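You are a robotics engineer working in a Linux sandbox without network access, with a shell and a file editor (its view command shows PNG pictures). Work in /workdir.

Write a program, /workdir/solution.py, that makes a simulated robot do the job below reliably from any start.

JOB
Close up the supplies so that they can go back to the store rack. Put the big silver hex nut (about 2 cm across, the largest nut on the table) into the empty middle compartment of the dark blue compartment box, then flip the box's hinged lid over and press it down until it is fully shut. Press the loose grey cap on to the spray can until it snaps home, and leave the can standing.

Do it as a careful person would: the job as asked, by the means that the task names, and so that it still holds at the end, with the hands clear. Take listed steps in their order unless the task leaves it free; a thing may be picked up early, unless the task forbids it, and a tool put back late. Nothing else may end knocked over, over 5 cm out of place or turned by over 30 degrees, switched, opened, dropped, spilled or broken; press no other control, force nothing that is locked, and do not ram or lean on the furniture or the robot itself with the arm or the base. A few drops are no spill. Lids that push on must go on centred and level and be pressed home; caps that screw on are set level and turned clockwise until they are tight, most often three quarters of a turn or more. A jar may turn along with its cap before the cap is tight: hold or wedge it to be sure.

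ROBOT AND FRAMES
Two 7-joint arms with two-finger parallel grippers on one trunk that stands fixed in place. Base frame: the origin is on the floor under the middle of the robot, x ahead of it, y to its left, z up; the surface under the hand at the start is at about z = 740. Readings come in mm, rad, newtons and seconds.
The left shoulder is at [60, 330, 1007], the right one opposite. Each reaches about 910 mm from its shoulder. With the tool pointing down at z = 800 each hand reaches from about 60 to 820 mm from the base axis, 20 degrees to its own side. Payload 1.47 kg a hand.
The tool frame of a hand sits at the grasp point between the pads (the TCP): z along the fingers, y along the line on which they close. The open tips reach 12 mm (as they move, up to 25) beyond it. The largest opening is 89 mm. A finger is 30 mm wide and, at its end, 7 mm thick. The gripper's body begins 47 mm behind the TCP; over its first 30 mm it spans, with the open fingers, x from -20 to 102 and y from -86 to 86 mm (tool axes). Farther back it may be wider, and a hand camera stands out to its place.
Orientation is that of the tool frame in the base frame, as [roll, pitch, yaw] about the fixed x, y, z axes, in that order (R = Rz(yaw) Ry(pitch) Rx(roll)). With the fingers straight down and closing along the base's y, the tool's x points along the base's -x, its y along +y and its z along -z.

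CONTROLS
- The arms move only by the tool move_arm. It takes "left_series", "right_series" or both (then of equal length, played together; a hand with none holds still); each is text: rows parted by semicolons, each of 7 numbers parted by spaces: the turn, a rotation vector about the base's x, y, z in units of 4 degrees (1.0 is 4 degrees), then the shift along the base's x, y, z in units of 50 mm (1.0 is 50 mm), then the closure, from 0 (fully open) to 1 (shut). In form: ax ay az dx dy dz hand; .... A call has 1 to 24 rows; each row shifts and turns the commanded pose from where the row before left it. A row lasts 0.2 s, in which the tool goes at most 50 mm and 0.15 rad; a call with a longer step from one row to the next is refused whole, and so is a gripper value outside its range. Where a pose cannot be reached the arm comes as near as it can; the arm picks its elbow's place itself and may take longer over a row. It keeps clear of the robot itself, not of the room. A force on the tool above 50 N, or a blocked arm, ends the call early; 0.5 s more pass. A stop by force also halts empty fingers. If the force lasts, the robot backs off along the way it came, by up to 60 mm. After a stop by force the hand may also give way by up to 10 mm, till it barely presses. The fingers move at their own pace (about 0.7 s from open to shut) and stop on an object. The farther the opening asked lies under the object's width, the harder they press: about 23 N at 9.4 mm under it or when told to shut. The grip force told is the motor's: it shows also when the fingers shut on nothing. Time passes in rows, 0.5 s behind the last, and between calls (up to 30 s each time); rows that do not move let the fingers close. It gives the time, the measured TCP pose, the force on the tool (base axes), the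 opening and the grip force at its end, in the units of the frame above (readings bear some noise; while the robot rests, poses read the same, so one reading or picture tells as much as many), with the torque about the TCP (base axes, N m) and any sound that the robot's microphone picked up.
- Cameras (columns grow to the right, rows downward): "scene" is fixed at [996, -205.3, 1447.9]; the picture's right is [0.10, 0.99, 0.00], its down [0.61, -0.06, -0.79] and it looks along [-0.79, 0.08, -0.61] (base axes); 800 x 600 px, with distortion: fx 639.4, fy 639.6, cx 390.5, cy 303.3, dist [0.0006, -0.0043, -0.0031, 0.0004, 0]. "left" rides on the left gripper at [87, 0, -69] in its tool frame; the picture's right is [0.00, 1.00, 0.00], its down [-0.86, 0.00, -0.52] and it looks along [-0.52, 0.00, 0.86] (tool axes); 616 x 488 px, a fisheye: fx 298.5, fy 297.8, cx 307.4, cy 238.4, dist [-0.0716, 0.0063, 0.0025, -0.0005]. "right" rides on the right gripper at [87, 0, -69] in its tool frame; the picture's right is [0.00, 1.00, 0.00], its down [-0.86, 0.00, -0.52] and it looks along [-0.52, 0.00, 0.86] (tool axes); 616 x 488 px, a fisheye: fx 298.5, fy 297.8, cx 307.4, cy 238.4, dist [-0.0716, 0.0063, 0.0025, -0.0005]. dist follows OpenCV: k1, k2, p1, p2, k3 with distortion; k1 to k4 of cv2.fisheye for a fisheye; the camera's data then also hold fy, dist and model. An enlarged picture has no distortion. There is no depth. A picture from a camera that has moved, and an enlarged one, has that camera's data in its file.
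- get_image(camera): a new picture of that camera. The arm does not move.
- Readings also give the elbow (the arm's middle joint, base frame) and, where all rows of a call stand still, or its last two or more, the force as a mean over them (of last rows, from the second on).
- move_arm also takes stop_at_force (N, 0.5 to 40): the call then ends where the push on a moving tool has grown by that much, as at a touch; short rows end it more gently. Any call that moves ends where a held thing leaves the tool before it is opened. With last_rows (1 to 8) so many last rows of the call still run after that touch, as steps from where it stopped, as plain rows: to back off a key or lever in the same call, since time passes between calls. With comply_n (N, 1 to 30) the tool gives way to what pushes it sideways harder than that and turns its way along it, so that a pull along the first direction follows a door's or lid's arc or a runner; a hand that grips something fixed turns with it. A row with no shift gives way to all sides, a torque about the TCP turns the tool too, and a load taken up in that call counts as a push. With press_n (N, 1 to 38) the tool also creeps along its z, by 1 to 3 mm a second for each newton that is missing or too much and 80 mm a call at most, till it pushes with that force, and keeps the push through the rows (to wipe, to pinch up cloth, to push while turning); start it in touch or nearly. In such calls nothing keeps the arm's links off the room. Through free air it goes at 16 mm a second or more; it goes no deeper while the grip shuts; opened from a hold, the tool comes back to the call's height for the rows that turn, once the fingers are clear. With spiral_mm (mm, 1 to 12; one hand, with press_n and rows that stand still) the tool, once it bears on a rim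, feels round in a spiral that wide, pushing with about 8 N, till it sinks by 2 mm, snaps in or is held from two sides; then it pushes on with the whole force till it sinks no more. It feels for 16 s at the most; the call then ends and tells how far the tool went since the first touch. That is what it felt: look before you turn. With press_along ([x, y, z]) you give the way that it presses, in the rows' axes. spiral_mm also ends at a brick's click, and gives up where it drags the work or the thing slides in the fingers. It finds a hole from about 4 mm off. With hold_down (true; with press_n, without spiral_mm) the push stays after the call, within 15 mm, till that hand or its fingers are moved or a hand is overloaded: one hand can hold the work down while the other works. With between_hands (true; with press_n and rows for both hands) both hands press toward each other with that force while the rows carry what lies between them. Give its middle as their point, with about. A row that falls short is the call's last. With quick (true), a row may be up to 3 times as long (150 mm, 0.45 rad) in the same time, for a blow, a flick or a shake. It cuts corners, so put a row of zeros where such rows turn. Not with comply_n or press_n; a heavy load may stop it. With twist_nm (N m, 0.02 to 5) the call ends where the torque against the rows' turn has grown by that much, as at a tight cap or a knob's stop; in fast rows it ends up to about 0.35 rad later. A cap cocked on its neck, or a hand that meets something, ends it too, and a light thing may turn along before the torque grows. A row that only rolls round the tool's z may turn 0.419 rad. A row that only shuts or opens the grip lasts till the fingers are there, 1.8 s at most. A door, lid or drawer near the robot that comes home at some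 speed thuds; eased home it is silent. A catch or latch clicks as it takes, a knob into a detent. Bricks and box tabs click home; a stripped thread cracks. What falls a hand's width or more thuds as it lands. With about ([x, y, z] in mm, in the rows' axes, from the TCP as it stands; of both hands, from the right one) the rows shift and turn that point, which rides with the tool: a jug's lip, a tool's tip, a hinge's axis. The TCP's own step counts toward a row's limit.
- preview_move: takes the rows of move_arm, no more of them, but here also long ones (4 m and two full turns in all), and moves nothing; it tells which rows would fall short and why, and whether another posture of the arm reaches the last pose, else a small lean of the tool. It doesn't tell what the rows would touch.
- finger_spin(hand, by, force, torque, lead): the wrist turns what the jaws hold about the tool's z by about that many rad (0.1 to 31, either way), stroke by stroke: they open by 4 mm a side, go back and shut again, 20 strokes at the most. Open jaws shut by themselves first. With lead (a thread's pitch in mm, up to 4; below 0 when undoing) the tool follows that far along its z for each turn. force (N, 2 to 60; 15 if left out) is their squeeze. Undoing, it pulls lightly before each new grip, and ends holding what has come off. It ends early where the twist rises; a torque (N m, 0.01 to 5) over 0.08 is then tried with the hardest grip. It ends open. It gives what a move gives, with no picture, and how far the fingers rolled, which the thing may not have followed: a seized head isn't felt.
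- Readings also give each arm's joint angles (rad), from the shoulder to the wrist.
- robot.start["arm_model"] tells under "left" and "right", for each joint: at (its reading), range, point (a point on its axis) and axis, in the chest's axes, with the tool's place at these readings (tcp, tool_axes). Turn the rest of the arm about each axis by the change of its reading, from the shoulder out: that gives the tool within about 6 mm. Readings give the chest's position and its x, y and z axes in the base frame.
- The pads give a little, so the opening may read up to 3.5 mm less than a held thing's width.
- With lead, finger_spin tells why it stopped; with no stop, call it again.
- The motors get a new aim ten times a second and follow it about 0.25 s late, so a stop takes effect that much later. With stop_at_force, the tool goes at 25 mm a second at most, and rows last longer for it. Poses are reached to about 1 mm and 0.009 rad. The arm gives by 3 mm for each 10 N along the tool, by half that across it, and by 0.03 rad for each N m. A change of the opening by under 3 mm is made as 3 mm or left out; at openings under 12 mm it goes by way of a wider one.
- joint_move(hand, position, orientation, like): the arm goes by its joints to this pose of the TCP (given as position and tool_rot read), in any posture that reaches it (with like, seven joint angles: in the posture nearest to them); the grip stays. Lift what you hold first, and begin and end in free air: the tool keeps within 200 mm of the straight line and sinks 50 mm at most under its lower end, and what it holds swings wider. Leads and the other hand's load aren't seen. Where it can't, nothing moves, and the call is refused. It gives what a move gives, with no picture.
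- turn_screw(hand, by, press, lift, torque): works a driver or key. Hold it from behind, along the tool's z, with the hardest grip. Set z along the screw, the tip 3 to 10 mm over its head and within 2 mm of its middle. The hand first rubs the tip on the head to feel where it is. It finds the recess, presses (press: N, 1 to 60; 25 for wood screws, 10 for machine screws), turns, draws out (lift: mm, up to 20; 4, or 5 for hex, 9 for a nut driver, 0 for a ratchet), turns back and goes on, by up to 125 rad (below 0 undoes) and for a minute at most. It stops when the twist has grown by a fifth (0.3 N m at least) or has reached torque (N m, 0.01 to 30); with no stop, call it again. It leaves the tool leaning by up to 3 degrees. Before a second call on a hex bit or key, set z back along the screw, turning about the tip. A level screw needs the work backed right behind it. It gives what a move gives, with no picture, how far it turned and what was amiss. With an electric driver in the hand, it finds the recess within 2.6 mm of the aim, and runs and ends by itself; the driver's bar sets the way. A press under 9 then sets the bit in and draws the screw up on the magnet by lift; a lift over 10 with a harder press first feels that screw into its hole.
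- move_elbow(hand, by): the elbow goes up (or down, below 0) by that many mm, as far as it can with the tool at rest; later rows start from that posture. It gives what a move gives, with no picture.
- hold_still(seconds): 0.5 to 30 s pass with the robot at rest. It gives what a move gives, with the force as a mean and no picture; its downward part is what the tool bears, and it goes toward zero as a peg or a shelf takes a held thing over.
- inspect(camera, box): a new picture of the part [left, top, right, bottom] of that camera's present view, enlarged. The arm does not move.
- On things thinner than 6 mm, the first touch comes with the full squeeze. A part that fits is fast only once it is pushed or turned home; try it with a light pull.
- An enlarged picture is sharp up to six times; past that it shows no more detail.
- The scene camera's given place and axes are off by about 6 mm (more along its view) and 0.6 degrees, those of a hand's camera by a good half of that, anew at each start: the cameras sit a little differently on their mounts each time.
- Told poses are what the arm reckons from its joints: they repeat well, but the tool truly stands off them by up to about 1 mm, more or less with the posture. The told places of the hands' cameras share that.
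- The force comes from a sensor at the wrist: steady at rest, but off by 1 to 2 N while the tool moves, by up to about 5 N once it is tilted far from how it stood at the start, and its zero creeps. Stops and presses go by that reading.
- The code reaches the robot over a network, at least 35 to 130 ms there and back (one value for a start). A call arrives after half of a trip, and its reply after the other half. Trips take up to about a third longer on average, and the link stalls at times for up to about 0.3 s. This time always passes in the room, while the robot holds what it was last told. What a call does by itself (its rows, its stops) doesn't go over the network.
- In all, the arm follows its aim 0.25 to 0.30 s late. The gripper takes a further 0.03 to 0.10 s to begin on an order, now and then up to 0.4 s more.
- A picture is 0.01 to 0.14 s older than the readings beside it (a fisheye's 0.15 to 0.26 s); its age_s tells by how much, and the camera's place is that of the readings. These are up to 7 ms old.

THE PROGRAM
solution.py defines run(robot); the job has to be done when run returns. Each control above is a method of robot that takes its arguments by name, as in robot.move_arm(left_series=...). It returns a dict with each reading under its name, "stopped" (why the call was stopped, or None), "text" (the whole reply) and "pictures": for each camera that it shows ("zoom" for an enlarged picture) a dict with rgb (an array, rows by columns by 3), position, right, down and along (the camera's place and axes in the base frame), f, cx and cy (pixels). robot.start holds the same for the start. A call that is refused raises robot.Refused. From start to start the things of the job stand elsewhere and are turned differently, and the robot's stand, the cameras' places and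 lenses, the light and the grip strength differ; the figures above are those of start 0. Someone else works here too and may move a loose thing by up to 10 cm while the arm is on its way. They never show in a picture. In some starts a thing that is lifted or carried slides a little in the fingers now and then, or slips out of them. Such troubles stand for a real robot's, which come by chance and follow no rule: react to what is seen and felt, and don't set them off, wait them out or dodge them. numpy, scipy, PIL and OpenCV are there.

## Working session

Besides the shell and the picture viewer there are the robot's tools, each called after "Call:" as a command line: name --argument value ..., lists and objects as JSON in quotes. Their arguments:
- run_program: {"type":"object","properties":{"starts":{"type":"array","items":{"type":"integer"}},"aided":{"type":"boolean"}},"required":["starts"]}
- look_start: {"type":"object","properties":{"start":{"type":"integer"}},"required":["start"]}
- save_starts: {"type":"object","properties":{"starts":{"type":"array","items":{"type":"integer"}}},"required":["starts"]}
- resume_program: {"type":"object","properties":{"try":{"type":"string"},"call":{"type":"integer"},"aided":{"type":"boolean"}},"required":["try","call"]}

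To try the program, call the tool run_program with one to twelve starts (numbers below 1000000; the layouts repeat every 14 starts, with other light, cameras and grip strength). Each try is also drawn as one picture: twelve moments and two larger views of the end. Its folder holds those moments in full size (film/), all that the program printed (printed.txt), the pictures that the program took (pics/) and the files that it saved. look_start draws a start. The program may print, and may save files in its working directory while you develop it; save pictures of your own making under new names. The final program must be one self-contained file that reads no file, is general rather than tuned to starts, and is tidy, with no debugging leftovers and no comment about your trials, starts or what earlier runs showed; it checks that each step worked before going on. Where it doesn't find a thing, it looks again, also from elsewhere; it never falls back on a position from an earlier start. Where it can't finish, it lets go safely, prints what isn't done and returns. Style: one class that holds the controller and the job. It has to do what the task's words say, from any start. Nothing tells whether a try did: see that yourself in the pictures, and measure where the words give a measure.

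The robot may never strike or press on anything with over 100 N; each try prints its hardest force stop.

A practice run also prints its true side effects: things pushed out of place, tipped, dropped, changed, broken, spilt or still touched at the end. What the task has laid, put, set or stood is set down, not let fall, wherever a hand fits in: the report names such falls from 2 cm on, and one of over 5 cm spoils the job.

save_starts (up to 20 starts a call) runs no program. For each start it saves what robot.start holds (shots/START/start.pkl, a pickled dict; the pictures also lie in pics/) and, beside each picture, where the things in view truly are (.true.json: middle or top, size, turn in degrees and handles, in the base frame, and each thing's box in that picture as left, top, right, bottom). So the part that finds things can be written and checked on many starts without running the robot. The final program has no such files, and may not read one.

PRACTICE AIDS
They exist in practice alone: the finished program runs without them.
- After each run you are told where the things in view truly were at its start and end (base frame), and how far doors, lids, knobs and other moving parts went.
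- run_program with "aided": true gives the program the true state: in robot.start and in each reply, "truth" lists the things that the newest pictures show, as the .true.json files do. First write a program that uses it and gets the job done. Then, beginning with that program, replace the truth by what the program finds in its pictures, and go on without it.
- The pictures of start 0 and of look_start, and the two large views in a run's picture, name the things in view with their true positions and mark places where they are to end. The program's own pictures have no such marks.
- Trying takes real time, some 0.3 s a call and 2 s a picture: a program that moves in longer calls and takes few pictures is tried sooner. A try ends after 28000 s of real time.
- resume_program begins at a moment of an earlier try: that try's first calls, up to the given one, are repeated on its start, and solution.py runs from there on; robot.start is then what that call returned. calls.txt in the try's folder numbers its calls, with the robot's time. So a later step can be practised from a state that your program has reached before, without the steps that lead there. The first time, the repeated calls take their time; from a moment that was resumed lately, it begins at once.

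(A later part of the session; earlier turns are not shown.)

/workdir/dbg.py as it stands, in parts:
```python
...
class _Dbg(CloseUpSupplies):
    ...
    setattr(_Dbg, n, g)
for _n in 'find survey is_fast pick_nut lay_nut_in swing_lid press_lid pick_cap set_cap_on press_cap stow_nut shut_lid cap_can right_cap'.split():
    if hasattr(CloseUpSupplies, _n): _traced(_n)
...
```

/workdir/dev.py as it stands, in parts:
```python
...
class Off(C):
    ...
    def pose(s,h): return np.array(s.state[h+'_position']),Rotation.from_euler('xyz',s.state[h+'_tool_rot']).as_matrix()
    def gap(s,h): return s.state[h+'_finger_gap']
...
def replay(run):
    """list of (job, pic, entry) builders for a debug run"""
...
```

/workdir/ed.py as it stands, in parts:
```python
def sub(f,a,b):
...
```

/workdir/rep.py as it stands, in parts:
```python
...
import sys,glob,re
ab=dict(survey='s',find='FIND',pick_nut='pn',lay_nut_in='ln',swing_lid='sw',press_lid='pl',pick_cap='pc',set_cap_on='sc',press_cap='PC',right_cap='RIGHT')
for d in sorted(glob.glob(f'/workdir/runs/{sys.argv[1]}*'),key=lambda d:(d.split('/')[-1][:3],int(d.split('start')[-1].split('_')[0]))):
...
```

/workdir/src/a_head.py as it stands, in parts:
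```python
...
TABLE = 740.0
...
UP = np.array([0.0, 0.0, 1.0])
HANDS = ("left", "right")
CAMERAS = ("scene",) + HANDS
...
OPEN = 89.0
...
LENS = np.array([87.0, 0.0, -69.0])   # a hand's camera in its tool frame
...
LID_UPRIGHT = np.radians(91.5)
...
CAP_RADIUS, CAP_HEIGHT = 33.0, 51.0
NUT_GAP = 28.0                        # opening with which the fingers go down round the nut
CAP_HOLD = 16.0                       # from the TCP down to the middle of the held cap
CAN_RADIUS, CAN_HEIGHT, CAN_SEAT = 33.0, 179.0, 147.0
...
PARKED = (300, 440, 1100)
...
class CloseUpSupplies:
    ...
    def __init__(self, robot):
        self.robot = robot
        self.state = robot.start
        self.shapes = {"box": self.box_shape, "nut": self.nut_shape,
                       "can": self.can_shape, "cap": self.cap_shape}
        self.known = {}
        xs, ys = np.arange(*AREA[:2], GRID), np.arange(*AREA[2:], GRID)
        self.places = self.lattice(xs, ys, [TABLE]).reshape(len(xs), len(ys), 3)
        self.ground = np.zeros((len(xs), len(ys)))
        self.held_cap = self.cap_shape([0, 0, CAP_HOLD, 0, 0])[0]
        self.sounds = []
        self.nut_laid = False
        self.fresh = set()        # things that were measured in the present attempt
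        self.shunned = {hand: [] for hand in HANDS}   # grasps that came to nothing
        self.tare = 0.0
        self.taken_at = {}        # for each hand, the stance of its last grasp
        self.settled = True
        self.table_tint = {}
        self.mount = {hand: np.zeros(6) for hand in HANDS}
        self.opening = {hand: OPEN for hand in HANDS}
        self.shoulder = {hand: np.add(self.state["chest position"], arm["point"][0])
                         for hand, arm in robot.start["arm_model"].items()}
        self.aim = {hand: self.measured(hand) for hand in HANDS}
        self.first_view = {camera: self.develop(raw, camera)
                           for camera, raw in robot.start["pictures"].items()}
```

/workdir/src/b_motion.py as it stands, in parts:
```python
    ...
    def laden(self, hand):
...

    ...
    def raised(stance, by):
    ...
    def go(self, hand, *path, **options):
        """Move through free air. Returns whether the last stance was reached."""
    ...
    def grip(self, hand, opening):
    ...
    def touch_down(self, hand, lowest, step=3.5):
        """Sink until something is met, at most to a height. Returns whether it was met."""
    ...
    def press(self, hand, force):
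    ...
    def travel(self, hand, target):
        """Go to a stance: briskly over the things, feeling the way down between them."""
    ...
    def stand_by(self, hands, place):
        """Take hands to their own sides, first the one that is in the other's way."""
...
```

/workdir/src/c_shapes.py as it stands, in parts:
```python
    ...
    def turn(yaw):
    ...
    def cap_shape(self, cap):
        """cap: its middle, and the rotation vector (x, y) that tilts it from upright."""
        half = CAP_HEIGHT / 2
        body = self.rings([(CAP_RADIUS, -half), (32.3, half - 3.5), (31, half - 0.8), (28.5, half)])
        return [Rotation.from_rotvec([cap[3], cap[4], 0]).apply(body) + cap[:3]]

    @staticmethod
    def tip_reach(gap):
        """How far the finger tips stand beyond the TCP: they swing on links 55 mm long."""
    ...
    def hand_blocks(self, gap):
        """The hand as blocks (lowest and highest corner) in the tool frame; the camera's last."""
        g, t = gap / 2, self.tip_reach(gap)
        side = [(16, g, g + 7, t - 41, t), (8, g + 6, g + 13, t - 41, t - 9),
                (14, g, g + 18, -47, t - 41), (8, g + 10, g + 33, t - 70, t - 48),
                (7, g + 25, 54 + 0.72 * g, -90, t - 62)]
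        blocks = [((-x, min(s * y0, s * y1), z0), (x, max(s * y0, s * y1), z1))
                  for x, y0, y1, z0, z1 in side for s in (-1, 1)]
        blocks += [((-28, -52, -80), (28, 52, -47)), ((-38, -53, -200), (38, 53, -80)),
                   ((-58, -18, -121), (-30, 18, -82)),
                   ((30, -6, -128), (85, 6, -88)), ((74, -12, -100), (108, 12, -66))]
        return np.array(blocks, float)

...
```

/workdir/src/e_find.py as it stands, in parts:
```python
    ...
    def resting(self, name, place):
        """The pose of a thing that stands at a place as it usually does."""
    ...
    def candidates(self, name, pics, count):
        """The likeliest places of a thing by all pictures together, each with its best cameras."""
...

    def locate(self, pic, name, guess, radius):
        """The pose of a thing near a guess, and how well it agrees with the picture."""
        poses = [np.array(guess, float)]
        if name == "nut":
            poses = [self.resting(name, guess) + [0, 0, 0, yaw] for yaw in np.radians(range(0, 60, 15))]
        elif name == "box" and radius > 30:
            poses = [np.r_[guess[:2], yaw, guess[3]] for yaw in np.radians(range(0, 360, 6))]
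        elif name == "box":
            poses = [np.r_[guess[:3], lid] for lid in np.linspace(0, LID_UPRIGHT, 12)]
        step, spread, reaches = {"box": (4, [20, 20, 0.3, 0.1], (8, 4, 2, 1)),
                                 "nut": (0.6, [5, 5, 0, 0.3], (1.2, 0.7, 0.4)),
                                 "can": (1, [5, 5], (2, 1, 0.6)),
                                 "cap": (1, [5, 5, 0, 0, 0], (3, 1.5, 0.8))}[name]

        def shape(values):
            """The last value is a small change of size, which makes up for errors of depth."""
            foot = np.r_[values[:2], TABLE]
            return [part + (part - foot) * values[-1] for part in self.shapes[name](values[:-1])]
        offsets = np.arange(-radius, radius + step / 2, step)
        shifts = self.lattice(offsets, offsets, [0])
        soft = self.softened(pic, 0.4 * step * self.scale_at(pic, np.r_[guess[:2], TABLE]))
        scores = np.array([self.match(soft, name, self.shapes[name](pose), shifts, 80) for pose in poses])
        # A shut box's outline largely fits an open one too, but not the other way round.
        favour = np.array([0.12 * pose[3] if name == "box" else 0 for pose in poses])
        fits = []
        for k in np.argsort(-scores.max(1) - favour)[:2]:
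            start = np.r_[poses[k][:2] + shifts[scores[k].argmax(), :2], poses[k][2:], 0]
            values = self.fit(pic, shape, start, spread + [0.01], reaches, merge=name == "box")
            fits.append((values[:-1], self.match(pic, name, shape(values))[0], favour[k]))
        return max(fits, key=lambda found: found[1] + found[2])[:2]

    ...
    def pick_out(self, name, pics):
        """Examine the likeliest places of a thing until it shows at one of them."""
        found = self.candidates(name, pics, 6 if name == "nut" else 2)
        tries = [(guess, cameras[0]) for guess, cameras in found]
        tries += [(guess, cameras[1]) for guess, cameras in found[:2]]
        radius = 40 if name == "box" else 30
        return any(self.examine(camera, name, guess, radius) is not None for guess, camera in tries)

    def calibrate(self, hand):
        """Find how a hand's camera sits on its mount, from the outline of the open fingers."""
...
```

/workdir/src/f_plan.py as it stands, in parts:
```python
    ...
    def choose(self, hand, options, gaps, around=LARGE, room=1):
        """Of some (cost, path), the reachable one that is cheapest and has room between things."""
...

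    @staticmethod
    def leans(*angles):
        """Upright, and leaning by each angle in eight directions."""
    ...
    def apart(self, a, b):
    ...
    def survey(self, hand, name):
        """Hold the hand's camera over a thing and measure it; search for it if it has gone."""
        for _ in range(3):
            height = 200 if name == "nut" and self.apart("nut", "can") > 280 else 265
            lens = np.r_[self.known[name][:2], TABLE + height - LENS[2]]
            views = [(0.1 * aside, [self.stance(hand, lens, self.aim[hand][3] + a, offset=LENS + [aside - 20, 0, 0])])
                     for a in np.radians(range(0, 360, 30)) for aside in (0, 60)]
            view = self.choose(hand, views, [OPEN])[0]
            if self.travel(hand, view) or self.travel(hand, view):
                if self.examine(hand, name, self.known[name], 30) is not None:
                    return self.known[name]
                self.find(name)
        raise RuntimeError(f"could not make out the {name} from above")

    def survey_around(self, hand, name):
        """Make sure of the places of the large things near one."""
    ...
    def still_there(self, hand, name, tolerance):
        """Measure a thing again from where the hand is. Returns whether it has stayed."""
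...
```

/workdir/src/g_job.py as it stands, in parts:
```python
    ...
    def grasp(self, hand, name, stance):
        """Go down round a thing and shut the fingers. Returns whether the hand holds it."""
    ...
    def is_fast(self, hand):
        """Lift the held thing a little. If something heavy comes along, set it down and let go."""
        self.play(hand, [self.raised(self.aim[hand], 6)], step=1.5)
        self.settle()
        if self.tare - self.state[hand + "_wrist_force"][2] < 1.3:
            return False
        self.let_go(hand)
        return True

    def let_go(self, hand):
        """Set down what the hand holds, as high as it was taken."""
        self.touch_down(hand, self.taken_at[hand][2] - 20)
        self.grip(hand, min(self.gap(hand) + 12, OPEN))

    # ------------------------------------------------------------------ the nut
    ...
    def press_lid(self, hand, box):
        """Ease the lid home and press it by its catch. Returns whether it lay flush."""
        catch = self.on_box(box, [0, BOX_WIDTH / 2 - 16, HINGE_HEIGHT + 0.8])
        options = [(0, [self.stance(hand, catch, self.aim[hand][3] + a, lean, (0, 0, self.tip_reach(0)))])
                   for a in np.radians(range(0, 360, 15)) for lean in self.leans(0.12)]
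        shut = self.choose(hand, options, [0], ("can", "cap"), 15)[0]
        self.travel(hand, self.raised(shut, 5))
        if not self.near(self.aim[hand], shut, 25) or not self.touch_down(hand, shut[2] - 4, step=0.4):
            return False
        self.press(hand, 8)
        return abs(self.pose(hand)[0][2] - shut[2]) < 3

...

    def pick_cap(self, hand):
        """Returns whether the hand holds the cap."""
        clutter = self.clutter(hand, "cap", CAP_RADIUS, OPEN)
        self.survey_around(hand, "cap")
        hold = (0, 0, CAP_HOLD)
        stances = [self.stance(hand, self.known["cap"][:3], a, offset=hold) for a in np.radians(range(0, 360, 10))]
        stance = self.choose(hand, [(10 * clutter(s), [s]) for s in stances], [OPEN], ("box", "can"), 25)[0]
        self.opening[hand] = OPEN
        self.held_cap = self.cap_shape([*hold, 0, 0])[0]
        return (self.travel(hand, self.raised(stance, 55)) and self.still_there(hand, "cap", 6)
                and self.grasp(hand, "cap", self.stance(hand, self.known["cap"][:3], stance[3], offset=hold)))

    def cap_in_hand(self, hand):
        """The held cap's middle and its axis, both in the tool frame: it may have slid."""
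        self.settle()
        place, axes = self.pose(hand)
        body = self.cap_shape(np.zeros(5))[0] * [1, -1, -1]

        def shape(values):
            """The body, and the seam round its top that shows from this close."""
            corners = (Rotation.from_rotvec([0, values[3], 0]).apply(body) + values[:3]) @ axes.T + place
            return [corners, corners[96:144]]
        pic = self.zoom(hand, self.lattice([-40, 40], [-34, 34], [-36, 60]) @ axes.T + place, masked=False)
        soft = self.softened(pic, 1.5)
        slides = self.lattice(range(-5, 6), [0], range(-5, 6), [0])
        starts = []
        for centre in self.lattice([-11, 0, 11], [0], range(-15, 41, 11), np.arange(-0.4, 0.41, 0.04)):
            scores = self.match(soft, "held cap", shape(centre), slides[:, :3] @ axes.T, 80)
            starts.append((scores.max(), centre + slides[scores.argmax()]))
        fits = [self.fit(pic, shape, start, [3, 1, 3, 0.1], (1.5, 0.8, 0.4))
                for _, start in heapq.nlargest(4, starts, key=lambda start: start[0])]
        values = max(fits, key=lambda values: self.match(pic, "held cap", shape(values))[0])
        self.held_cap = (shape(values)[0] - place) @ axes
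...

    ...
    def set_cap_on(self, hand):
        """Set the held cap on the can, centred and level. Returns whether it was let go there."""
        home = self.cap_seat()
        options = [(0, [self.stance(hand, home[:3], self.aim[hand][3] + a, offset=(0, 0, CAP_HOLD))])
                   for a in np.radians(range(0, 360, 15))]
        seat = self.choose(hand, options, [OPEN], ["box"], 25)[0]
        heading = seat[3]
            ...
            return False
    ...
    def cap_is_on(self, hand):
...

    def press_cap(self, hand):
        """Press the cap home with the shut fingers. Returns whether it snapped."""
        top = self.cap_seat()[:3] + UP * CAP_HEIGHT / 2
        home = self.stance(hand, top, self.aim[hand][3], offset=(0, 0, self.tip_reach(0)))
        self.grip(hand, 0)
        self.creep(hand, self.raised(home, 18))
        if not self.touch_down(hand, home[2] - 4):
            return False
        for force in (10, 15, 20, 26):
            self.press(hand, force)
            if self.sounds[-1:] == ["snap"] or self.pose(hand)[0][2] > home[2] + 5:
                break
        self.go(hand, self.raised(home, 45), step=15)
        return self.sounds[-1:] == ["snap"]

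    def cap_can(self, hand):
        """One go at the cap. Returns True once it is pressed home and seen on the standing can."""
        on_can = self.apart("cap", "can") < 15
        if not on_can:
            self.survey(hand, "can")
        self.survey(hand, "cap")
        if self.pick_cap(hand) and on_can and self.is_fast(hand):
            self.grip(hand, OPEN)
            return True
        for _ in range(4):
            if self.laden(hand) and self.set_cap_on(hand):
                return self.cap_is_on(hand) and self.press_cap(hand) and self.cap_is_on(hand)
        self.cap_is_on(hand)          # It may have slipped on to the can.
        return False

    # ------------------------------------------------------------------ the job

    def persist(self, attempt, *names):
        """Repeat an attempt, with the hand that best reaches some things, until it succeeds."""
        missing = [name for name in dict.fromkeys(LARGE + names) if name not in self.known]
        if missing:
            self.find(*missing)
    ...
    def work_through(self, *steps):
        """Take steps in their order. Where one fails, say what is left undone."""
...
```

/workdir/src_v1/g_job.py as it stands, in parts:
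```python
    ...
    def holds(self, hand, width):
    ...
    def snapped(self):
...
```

View /workdir/v/m.png

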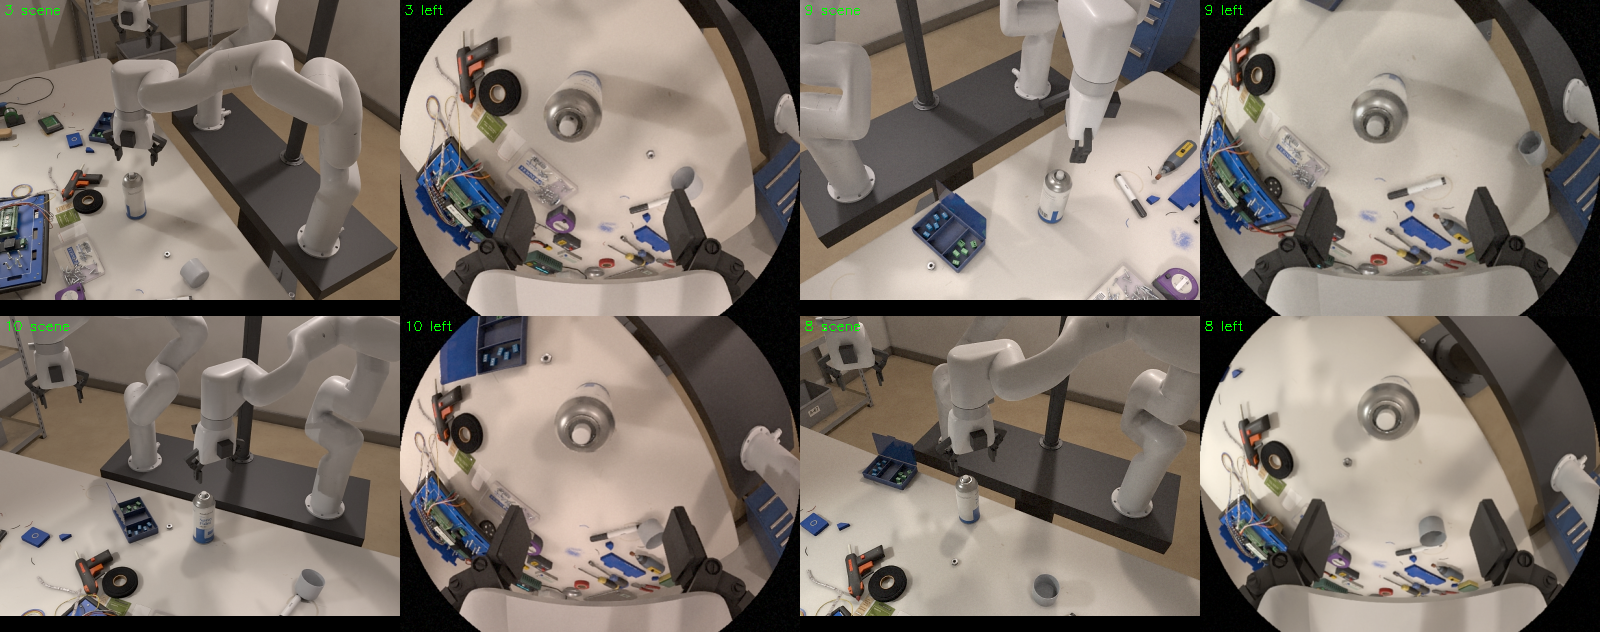

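```bash
cd /workdir && python3 - <<'E'
from ed import sub
sub('src/c_shapes.py','''its middle, and the rotation vector (x, y) that tilts it from upright."""''','''its middle, its tilt from upright and the heading toward which it tilts."""''')
sub('src/c_shapes.py','''        return [Rotation.from_rotvec([cap[3], cap[4], 0]).apply(body) + cap[:3]]
''','''        return [Rotation.from_euler("yz", cap[3:]).apply(body) + cap[:3]]

    @staticmethod
    def cap_on_table(place, tilt=0.0, heading=0.0):
        height = CAP_RADIUS * np.sin(tilt) + CAP_HEIGHT / 2 * abs(np.cos(tilt))
        return np.r_[place[:2], TABLE + height, tilt, heading]
''')
s=open('src/e_find.py').read()
a=s.index('    def locate(');b=s.index('        step, spread, reaches')
s=s[:a]+'''    def postures(self, name, guess, radius):
        """The poses in which a thing may lie at a place, each with a head start for its score."""
        if name == "nut":
            return [(self.resting(name, guess) + [0, 0, 0, yaw], 0) for yaw in np.radians(range(0, 60, 15))]
        if name == "box" and radius > 30:
            return [(np.r_[guess[:2], yaw, guess[3]], 0) for yaw in np.radians(range(0, 360, 6))]
        if name == "box":
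            # A shut box's outline largely fits an open one too, but not the other way round.
            return [(np.r_[guess[:3], lid], 0.12 * lid) for lid in np.linspace(0, LID_UPRIGHT, 12)]
        if name == "cap" and self.cap_stood is not None and guess[2] < TABLE + CAP_HEIGHT:
            return [(guess, 0.1)] + [(self.cap_on_table(guess, tilt, heading), 0)
                                     for tilt, step in ((0, 360), (0.35, 45), (np.pi / 2, 10))
                                     for heading in np.radians(range(0, 360, step))]
        return [(guess, 0)]

    def locate(self, pic, name, guess, radius):
        """The pose of a thing near a guess, and how well it agrees with the picture."""
        poses, favour = zip(*self.postures(name, guess, radius))
'''+s[b:]
s=s.replace('''        # A shut box's outline largely fits an open one too, but not the other way round.
        favour = np.array([0.12 * pose[3] if name == "box" else 0 for pose in poses])
''','').replace('[5, 5, 0, 0, 0], (3','[5, 5, 0, 0, 0.2], (3').replace('6 if name == "nut" else 2','6 if name == "nut" else 3')
open('src/e_find.py','w').write(s)
sub('src/a_head.py','        self.nut_laid = False\n','        self.nut_laid = False\n        self.cap_stood = None     # where the cap stood when it was first taken\n')
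s=open('src/g_job.py').read()
a=s.index('    def pick_cap(');b=s.index('    def cap_in_hand(')
s=s[:a]+'''    def pick_cap(self, hand, attitudes):
        """Take the cap with one of some (heading, lean). Returns whether the hand holds it."""
        cap = self.known["cap"]
        clutter = self.clutter(hand, "cap", CAP_RADIUS + 10, OPEN)
        self.survey_around(hand, "cap")
        stances = [self.stance(hand, cap[:3], heading, lean, CAP_HOLD) for heading, lean in attitudes]
        stance = self.choose(hand, [(10 * clutter(s), [s]) for s in stances], [OPEN], ("box", "can"), 25)[0]
        self.opening[hand] = OPEN
        self.held_cap = self.cap_shape([*CAP_HOLD, 0, 0])[0]
        return (self.travel(hand, self.raised(stance, 55)) and self.still_there(hand, "cap", 6)
                and self.grasp(hand, "cap", stance + np.r_[self.known["cap"][:2] - cap[:2], 0, 0, 0, 0]))

    def feel_cap(self, hand):
        """Bring the shut fingers down on the cap's top. Returns whether there was one to meet."""
        top = self.known["cap"][:3] + UP * CAP_HEIGHT / 2
        options = [(0, [self.stance(hand, top, heading, offset=(0, 0, self.tip_reach(0)))])
                   for heading in self.headings(hand)]
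        touch = self.choose(hand, options, [0], ("box", "can"), 15)[0]
        self.grip(hand, 0)
        return self.travel(hand, self.raised(touch, 18)) and self.touch_down(hand, touch[2] - 12)

    def turn_cap(self, hand):
        """Give the fallen cap a quarter turn toward upright, and set it down where it stood."""
        tilt, toward = self.known["cap"][3:]
        ways = [toward] if tilt < 2 else self.headings(hand)
        # The hand can lean farther with its camera on top.
        if not self.pick_cap(hand, [(way + side, lean * self.turn(way)[:2, 1])
                                    for way in ways for side, lean in ((0, 0.55), (np.pi, 1.0))]):
            return
        heading, lean = self.taken_at[hand][3], self.taken_at[hand][4:]
        lean = lean * (1 - np.pi / 2 / np.linalg.norm(lean))
        middle = self.cap_on_table(self.cap_stood, tilt - np.pi / 2)[:3]
        options = [(0, [self.stance(hand, middle, to, self.turn(to - heading)[:2, :2] @ lean, CAP_HOLD)])
                   for to in self.headings(hand)]
        down = self.choose(hand, options, [OPEN], ("box", "can"), 40)[0]
        if self.travel(hand, self.raised(down, 25)):
            self.let_go(hand, down)
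            self.known["cap"] = np.r_[middle, tilt - np.pi / 2, np.arctan2(down[4], -down[5])]

'''+s[b:]
a=s.index('    def press_cap(');b=s.index('    # ------------------------------------------------------------------ the job')
s=s[:a]+'''    def press_cap(self, hand):
        """Press the cap home with the shut fingers. Returns whether it snapped."""
        if not self.feel_cap(hand):
            return False
        home = TABLE + CAN_SEAT + CAP_HEIGHT + self.tip_reach(0)
        for force in (10, 15, 20, 26):
            self.press(hand, force)
            if self.sounds[-1:] == ["snap"] or self.pose(hand)[0][2] > home + 5:
                break
        self.go(hand, self.raised(self.aim[hand], 45), step=15)
        return self.sounds[-1:] == ["snap"]

    def cap_can(self, hand):
        """One go at the cap. Returns True once it is pressed home and seen on the standing can."""
        on_can = self.apart("cap", "can") < 15
        if not on_can:
            self.survey(hand, "can")
        cap = self.survey(hand, "cap")
        if self.cap_stood is not None and not on_can and cap[3] < 1 and not self.feel_cap(hand):
            cap = self.known["cap"] = self.cap_on_table(self.survey(hand, "cap"), np.pi)
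        if cap[3] > 1:
            self.turn_cap(hand)
            return False
        if not self.pick_cap(hand, [(heading, (0, 0)) for heading in self.headings(hand)]):
            return False
        if on_can and self.is_fast(hand):
            return True
        if self.cap_stood is None:
            self.cap_stood = cap
        for _ in range(4):
            if self.laden(hand) and self.set_cap_on(hand):
                return self.cap_is_on(hand) and self.press_cap(hand) and self.cap_is_on(hand)
        self.cap_is_on(hand)          # It may have slipped on to the can.
        return False

'''+s[b:]
s=s.replace('''        options = [(0, [self.stance(hand, home[:3], self.aim[hand][3] + a, offset=(0, 0, CAP_HOLD))])
                   for a in np.radians(range(0, 360, 15))]''','''        options = [(0, [self.stance(hand, home[:3], heading, offset=CAP_HOLD)]) for heading in self.headings(hand)]''')
s=s.replace('''self.stance(hand, catch, self.aim[hand][3] + a, lean, (0, 0, self.tip_reach(0)))])
                   for a in np.radians(range(0, 360, 15)) for''','''self.stance(hand, catch, heading, lean, (0, 0, self.tip_reach(0)))])
                   for heading in self.headings(hand) for''')
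s=s.replace('''        self.let_go(hand)
        return True

    def let_go(self, hand):
        """Set down what the hand holds, as high as it was taken."""
        self.touch_down(hand, self.taken_at[hand][2] - 20)
        self.grip(hand, min(self.gap(hand) + 12, OPEN))
''','''        self.let_go(hand, self.taken_at[hand])
        return True

    def let_go(self, hand, stance):
        """From just above a stance, set down what the hand holds."""
        if self.laden(hand):
            self.touch_down(hand, stance[2] - 20)
            self.grip(hand, OPEN if self.holds(hand, "cap") else NUT_GAP)
''').replace('self.let_go(hand)\n','self.let_go(hand, self.taken_at[hand])\n')
open('src/g_job.py','w').write(s)
sub('src/a_head.py','CAP_HOLD = 16.0                       # from the TCP down to the middle of the held cap','CAP_HOLD = (0.0, 0.0, 16.0)           # the middle of the held cap in the tool frame')
sub('src/a_head.py','[0, 0, CAP_HOLD, 0, 0]','[*CAP_HOLD, 0, 0]')
sub('src/f_plan.py','''    @staticmethod
    def leans(''','''    def headings(self, hand):
        """Headings all round, beginning with the present one."""
        return self.aim[hand][3] + np.radians(range(0, 360, 15))

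    @staticmethod
    def leans(''')
sub('src/f_plan.py','''self.stance(hand, lens, self.aim[hand][3] + a, offset=LENS + [aside - 20, 0, 0])])
                     for a in np.radians(range(0, 360, 30)) for''','''self.stance(hand, lens, heading, offset=LENS + [aside - 20, 0, 0])])
                     for heading in self.headings(hand) for''')
sub('src/c_shapes.py','((-38, -53, -200), (38, 53, -80)),\n','((-38, -53, -200), (38, 53, -80)),\n                   ((-60, -60, -300), (60, 60, -200)),\n')
sub('dbg.py','right_cap','turn_cap feel_cap')
sub('rep.py',"right_cap='RIGHT'","turn_cap='TURN',feel_cap='f'")
E
cat > x_drop.py <<'E'
_once=[1]
_set=_Dbg.set_cap_on
def _drop(j,h):
    if not _once: return _set(j,h)
    _once.pop(); rng=np.random.default_rng(int(abs(j.mount[h][0])*1e4))
    d=j.known['cap'][:2]-j.known['can']; off=rng.uniform(12,60); d*=off/np.linalg.norm(d)
    j.travel(h,j.stance(h,np.r_[j.known['can']+d,1005],j.aim[h][3])); j.grip(h,OPEN); j.grip(h,0); print('DROP',off); return False
_Dbg.set_cap_on=_drop
def _main(j):
    for k in HANDS: j.calibrate(k)
    j.work_through(("cap", j.cap_can, "cap", "can")); j.stand_by(HANDS,PARKED)
E
./build.sh dbg.py x_drop.py; python3 - <<'E'
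from dev import *
import json
for s in (3,9,10,8):
    log,get=replay(f'015_start{s}'); G=[get(n) for n in range(len(log)-3,len(log))]; j=G[0][0]; j.cap_stood=1; pics=[g[1] for g in G]
    for g,c in j.candidates('cap',pics,3):
        p,sc=j.locate(pics[CAMERAS.index(c[0])],'cap',g,30); print(s,g[:2],c[0],p.round(2),round(sc,2))
E
```

```text
3 [450. 277.] left [450.61 275.6  765.5    0.    -0.  ] 0.77
3 [501. -38.] right [ 5.0635e+02 -2.6270e+01  7.6550e+02  0.0000e+00  8.0000e-02] 0.2
3 [549. 328.] left [5.5227e+02 3.2696e+02 7.6550e+02 0.0000e+00 3.0000e-02] 0.37
9 [273. 328.] right [270.72 320.9  773.     1.57   4.89] 0.84
9 [129. 187.] right [ 1.3154e+02  1.7924e+02  7.6550e+02  0.0000e+00 -2.0000e-02] 0.31
9 [129. 124.] right [ 1.3147e+02  1.2895e+02  7.6550e+02  0.0000e+00 -2.0000e-02] 0.24
10 [408. 346.] scene [4.1582e+02 3.4493e+02 7.7527e+02 3.5000e-01 2.4800e+00] 0.88
10 [129.  52.] scene [1.2816e+02 5.6170e+01 7.6550e+02 0.0000e+00 7.6000e-01] 0.37
10 [132. 286.] scene [1.3313e+02 2.8953e+02 7.6550e+02 0.0000e+00 2.3000e-01] 0.36
8 [468. 190.] left [ 4.6812e+02  1.9168e+02  7.6550e+02  0.0000e+00 -1.6000e-01] 0.81
8 [ 333. -113.] right [ 324.78 -110.96  773.      1.57    2.98] 0.62
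8 [699. 247.] right [ 7.0734e+02  2.6024e+02  7.6550e+02  0.0000e+00 -9.0000e-02] 0.14
```

Call:
run_program --starts '[3,9,10,8]' --aided true

```text
start 3: the program ran to its end; ended at 111 s after 94 calls; force stops 0; side effects: none; picture: runs/016_start3/film.png
truly, at the start (base frame, mm): nut middle [484.0, 161.0, 744.0], turned 17.0 degrees; parts organiser top [438.0, -467.0, 743.0], turned -130.0 degrees; organiser lid middle [399.0, -435.0, 818.0], turned to 91.8 degrees (shut 0.0, open 92.0); spray can middle [501.0, -30.0, 829.0], turned -65.0 degrees; terminal block middle [455.0, -435.0, 748.0], turned -131.0 degrees; parts organiser middle [438.0, -467.0, 753.0], turned -130.0 degrees; terminal block middle [476.0, -425.0, 750.0], turned -120.0 degrees; terminal block middle [457.0, -405.0, 748.0], turned -159.0 degrees; terminal block middle [481.0, -444.0, 750.0], turned -132.0 degrees; terminal block middle [411.0, -500.0, 750.0], turned -151.0 degrees; terminal block middle [387.0, -502.0, 750.0], turned -143.0 degrees; terminal block middle [413.0, -518.0, 750.0], turned -137.0 degrees; terminal block middle [434.0, -521.0, 750.0], turned -120.0 degrees; terminal block middle [504.0, -443.0, 750.0], turned -105.0 degrees; plastic offcut middle [538.0, -379.0, 746.0], turned 151.0 degrees; sensor mount plate middle [575.0, -460.0, 746.0], turned -96.0 degrees
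truly, at the end (base frame, mm): nut middle [484.0, 161.0, 744.0], turned 17.0 degrees; parts organiser top [438.0, -467.0, 743.0], turned -130.0 degrees; organiser lid middle [399.0, -435.0, 818.0], turned to 91.8 degrees (shut 0.0, open 92.0); spray can middle [501.0, -30.0, 829.0], turned -65.0 degrees; terminal block middle [387.0, -502.0, 750.0], turned -143.0 degrees; terminal block middle [411.0, -500.0, 750.0], turned -151.0 degrees; terminal block middle [413.0, -518.0, 750.0], turned -137.0 degrees; parts organiser middle [438.0, -467.0, 753.0], turned -130.0 degrees; terminal block middle [434.0, -521.0, 750.0], turned -120.0 degrees; terminal block middle [455.0, -435.0, 748.0], turned -131.0 degrees; terminal block middle [457.0, -405.0, 748.0], turned -159.0 degrees; terminal block middle [476.0, -425.0, 750.0], turned -120.0 degrees; terminal block middle [481.0, -444.0, 750.0], turned -132.0 degrees; terminal block middle [504.0, -443.0, 750.0], turned -105.0 degrees; rotary tool middle [555.0, 498.0, 761.0], turned -86.0 degrees; plastic offcut middle [538.0, -379.0, 746.0], turned 151.0 degrees
truly, parts that move: organiser lid turns from 0 (shut) to 92 (open) degrees: 91.8 at the start, 91.8 to 91.8 on the way, 91.8 at the end; sanding drum turns from 0 (shut) to 360 (open) degrees: 0 at the start, 0 to 0 on the way, 0 at the end; rotary tool switch slides from 0 (shut) to 8 (open) mm: 0 at the start, 0 to 0 on the way, 0 at the end; tape lock slides from 0 (shut) to 6 (open) mm: 0 at the start, 0 to 0 on the way, 0 at the end; glue gun switch slides from 0 (shut) to 8 (open) mm: 0 at the start, 0 to 0 on the way, 0 at the end; glue gun trigger slides from 0 (shut) to 8 (open) mm: -0 at the start, -0 to -0 on the way, -0 at the end

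start 9: the program ran to its end; ended at 160 s after 124 calls; force stops 0; side effects: none; picture: runs/016_start9/film.png
truly, at the start (base frame, mm): nut middle [393.0, -277.0, 744.0], turned 164.0 degrees; parts organiser top [358.0, -206.0, 743.0], turned -168.0 degrees; organiser lid middle [348.0, -157.0, 818.0], turned to 91.8 degrees (shut 0.0, open 92.0); spray can middle [457.0, 43.0, 829.0], turned -124.0 degrees; terminal block middle [425.0, -228.0, 750.0], turned -143.0 degrees; terminal block middle [322.0, -246.0, 750.0], turned -158.0 degrees; terminal block middle [406.0, -215.0, 750.0], turned -170.0 degrees; terminal block middle [308.0, -231.0, 750.0], turned -175.0 degrees; terminal block middle [414.0, -196.0, 750.0], turned -158.0 degrees; parts organiser middle [358.0, -206.0, 753.0], turned -168.0 degrees; terminal block middle [316.0, -215.0, 750.0], turned 171.0 degrees; terminal block middle [392.0, -191.0, 748.0], turned -169.0 degrees; lid middle [430.0, 180.0, 766.0], turned -90.0 degrees; terminal block middle [296.0, -202.0, 750.0], turned 179.0 degrees; terminal block middle [411.0, -168.0, 748.0], turned 163.0 degrees; terminal block middle [304.0, -183.0, 750.0], turned -177.0 degrees
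truly, at the end (base frame, mm): nut middle [393.0, -277.0, 744.0], turned 164.0 degrees; parts organiser top [358.0, -206.0, 743.0], turned -168.0 degrees; organiser lid middle [348.0, -157.0, 818.0], turned to 91.8 degrees (shut 0.0, open 92.0); spray can middle [457.0, 43.0, 829.0], turned -124.0 degrees; terminal block middle [322.0, -246.0, 750.0], turned -158.0 degrees; rotary tool switch middle [555.0, 452.0, 786.0], slid to 0.0 (shut 0.0, open 8.0); terminal block middle [308.0, -231.0, 750.0], turned -175.0 degrees; terminal block middle [316.0, -215.0, 750.0], turned 171.0 degrees; terminal block middle [296.0, -202.0, 750.0], turned 179.0 degrees; rotary tool middle [555.0, 448.0, 761.0], turned -86.0 degrees; parts organiser middle [358.0, -206.0, 753.0], turned -168.0 degrees; terminal block middle [425.0, -228.0, 750.0], turned -143.0 degrees; plastic offcut middle [538.0, -429.0, 746.0], turned 151.0 degrees; terminal block middle [406.0, -215.0, 750.0], turned -170.0 degrees; terminal block middle [304.0, -183.0, 750.0], turned -177.0 degrees; wire offcut middle [532.0, 360.0, 741.0], turned -36.0 degrees
truly, parts that move: organiser lid turns from 0 (shut) to 92 (open) degrees: 91.8 at the start, 91.8 to 91.8 on the way, 91.8 at the end; tape lock slides from 0 (shut) to 6 (open) mm: 0 at the start, 0 to 0 on the way, 0 at the end; sanding drum turns from 0 (shut) to 360 (open) degrees: 0 at the start, 0 to 0 on the way, 0 at the end; rotary tool switch slides from 0 (shut) to 8 (open) mm: 0 at the start, 0 to 0 on the way, 0 at the end

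start 10: the program ran to its end; ended at 195 s after 154 calls; force stops 0; side effects: none; picture: runs/016_start10/film.png
truly, at the start (base frame, mm): nut middle [334.0, -104.0, 744.0], turned 153.0 degrees; parts organiser top [352.0, -215.0, 743.0], turned 49.0 degrees; organiser lid middle [390.0, -248.0, 818.0], turned to 91.8 degrees (shut 0.0, open 92.0); spray can middle [330.0, 8.0, 829.0], turned 139.0 degrees; plastic offcut middle [488.0, -379.0, 746.0], turned 151.0 degrees; terminal block middle [332.0, -277.0, 748.0], turned 19.0 degrees; lid middle [380.0, 230.0, 766.0], turned -90.0 degrees; glue gun switch middle [552.0, -235.0, 773.0], slid to 0.0 (shut 0.0, open 8.0); terminal block middle [334.0, -247.0, 748.0], turned 48.0 degrees; terminal block middle [313.0, -257.0, 750.0], turned 59.0 degrees; terminal block middle [409.0, -202.0, 750.0], turned 40.0 degrees; parts organiser middle [352.0, -215.0, 753.0], turned 49.0 degrees; terminal block middle [308.0, -237.0, 750.0], turned 47.0 degrees; terminal block middle [404.0, -181.0, 750.0], turned 36.0 degrees; terminal block middle [380.0, -183.0, 750.0], turned 28.0 degrees; terminal block middle [285.0, -237.0, 750.0], turned 73.0 degrees
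truly, at the end (base frame, mm): nut middle [334.0, -104.0, 744.0], turned 153.0 degrees; parts organiser top [352.0, -215.0, 743.0], turned 49.0 degrees; organiser lid middle [390.0, -248.0, 818.0], turned to 91.8 degrees (shut 0.0, open 92.0); spray can middle [330.0, 8.0, 829.0], turned 139.0 degrees; terminal block middle [332.0, -277.0, 748.0], turned 19.0 degrees; terminal block middle [313.0, -257.0, 750.0], turned 59.0 degrees; sanding drum middle [512.0, 403.0, 761.0], turned to 0.0 degrees (shut 0.0, open 360.0); rotary tool middle [505.0, 498.0, 761.0], turned -86.0 degrees; terminal block middle [334.0, -247.0, 748.0], turned 48.0 degrees; terminal block middle [285.0, -237.0, 750.0], turned 73.0 degrees; terminal block middle [308.0, -237.0, 750.0], turned 47.0 degrees; plastic offcut middle [488.0, -379.0, 746.0], turned 151.0 degrees; wire offcut middle [487.0, -519.0, 741.0], turned -8.0 degrees; sensor mount plate middle [525.0, -460.0, 746.0], turned -96.0 degrees; parts organiser middle [352.0, -215.0, 753.0], turned 49.0 degrees; marker pen middle [500.0, 295.0, 749.0], turned -20.0 degrees
truly, parts that move: organiser lid turns from 0 (shut) to 92 (open) degrees: 91.8 at the start, 91.8 to 91.8 on the way, 91.8 at the end; glue gun switch slides from 0 (shut) to 8 (open) mm: 0 at the start, 0 to 0 on the way, 0 at the end; sanding drum turns from 0 (shut) to 360 (open) degrees: 0 at the start, 0 to 0 on the way, 0 at the end; rotary tool switch slides from 0 (shut) to 8 (open) mm: 0 at the start, 0 to 0 on the way, 0 at the end; tape lock slides from 0 (shut) to 6 (open) mm: 0 at the start, 0 to 0 on the way, 0 at the end

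start 8: the program ran to its end; ended at 366 s after 280 calls; force stops 0; side effects: spray paint/cap on the floor; picture: runs/016_start8/film.png
truly, at the start (base frame, mm): nut middle [492.0, -67.0, 744.0], turned -79.0 degrees; parts organiser top [303.0, -441.0, 743.0], turned -85.0 degrees; organiser lid middle [253.0, -445.0, 818.0], turned to 91.8 degrees (shut 0.0, open 92.0); spray can middle [335.0, -109.0, 829.0], turned -145.0 degrees; terminal block middle [321.0, -494.0, 750.0], turned -92.0 degrees; terminal block middle [338.0, -482.0, 750.0], turned -75.0 degrees; terminal block middle [307.0, -484.0, 750.0], turned -106.0 degrees; terminal block middle [291.0, -502.0, 750.0], turned -98.0 degrees; terminal block middle [273.0, -492.0, 750.0], turned -94.0 degrees; parts organiser middle [303.0, -441.0, 753.0], turned -85.0 degrees; terminal block middle [318.0, -395.0, 750.0], turned -87.0 degrees; terminal block middle [293.0, -406.0, 748.0], turned -86.0 degrees; terminal block middle [300.0, -384.0, 750.0], turned -75.0 degrees; terminal block middle [333.0, -378.0, 750.0], turned -61.0 degrees; terminal block middle [272.0, -383.0, 748.0], turned -115.0 degrees; lid middle [430.0, 180.0, 766.0], turned -90.0 degrees
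truly, at the end (base frame, mm): nut middle [492.0, -67.0, 744.0], turned -79.0 degrees; parts organiser top [303.0, -441.0, 743.0], turned -85.0 degrees; organiser lid middle [253.0, -445.0, 818.0], turned to 91.8 degrees (shut 0.0, open 92.0); spray can middle [335.0, -109.0, 829.0], turned -145.0 degrees; terminal block middle [307.0, -484.0, 750.0], turned -106.0 degrees; parts organiser middle [303.0, -441.0, 753.0], turned -85.0 degrees; terminal block middle [293.0, -406.0, 748.0], turned -86.0 degrees; terminal block middle [318.0, -395.0, 750.0], turned -87.0 degrees; terminal block middle [300.0, -384.0, 750.0], turned -75.0 degrees; terminal block middle [338.0, -482.0, 750.0], turned -75.0 degrees; terminal block middle [273.0, -492.0, 750.0], turned -94.0 degrees; terminal block middle [321.0, -494.0, 750.0], turned -92.0 degrees; terminal block middle [291.0, -502.0, 750.0], turned -98.0 degrees; terminal block middle [333.0, -378.0, 750.0], turned -61.0 degrees; terminal block middle [272.0, -383.0, 748.0], turned -115.0 degrees; rotary tool switch middle [555.0, 452.0, 786.0], slid to 0.0 (shut 0.0, open 8.0)
truly, parts that move: organiser lid turns from 0 (shut) to 92 (open) degrees: 91.8 at the start, 91.8 to 91.8 on the way, 91.8 at the end; sanding drum turns from 0 (shut) to 360 (open) degrees: 0 at the start, 0 to 0 on the way, 0 at the end; rotary tool switch slides from 0 (shut) to 8 (open) mm: 0 at the start, 0 to 0 on the way, 0 at the end; tape lock slides from 0 (shut) to 6 (open) mm: 0 at the start, 0 to 0 on the way, 0 at the end; glue gun switch slides from 0 (shut) to 8 (open) mm: 0 at the start, 0 to 0 on the way, 0 at the end; glue gun trigger slides from 0 (shut) to 8 (open) mm: -0 at the start, -0 to -0 on the way, -0 at the end
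```

```bash
cd /workdir && python3 rep.py 016
```

```text
016_start3 111.2 FIND cn cp pc.l ~thud cn cp f.l pc.l sc.l ~snap PC.l f.l OK
016_start8 365.8 FIND cn cp pc.l ~thud ~thud, cn cp FIND:cap cn cp FIND:cap cn cp FIND:cap Not done: cap (did not find the cap).
016_start9 159.9 FIND cn cp pc.l ~thud cn cp FIND:cap TURN.l pc.l cn cp f.l pc.l sc.l PC.l f.l ~snap OK
016_start10 195.0 FIND cn cp pc.l ~thud cn cp FIND:cap f.l cp TURN.l pc.l cn cp TURN.l pc.l cn cp f.l pc.l sc.l PC.l f.l ~snap OK
```

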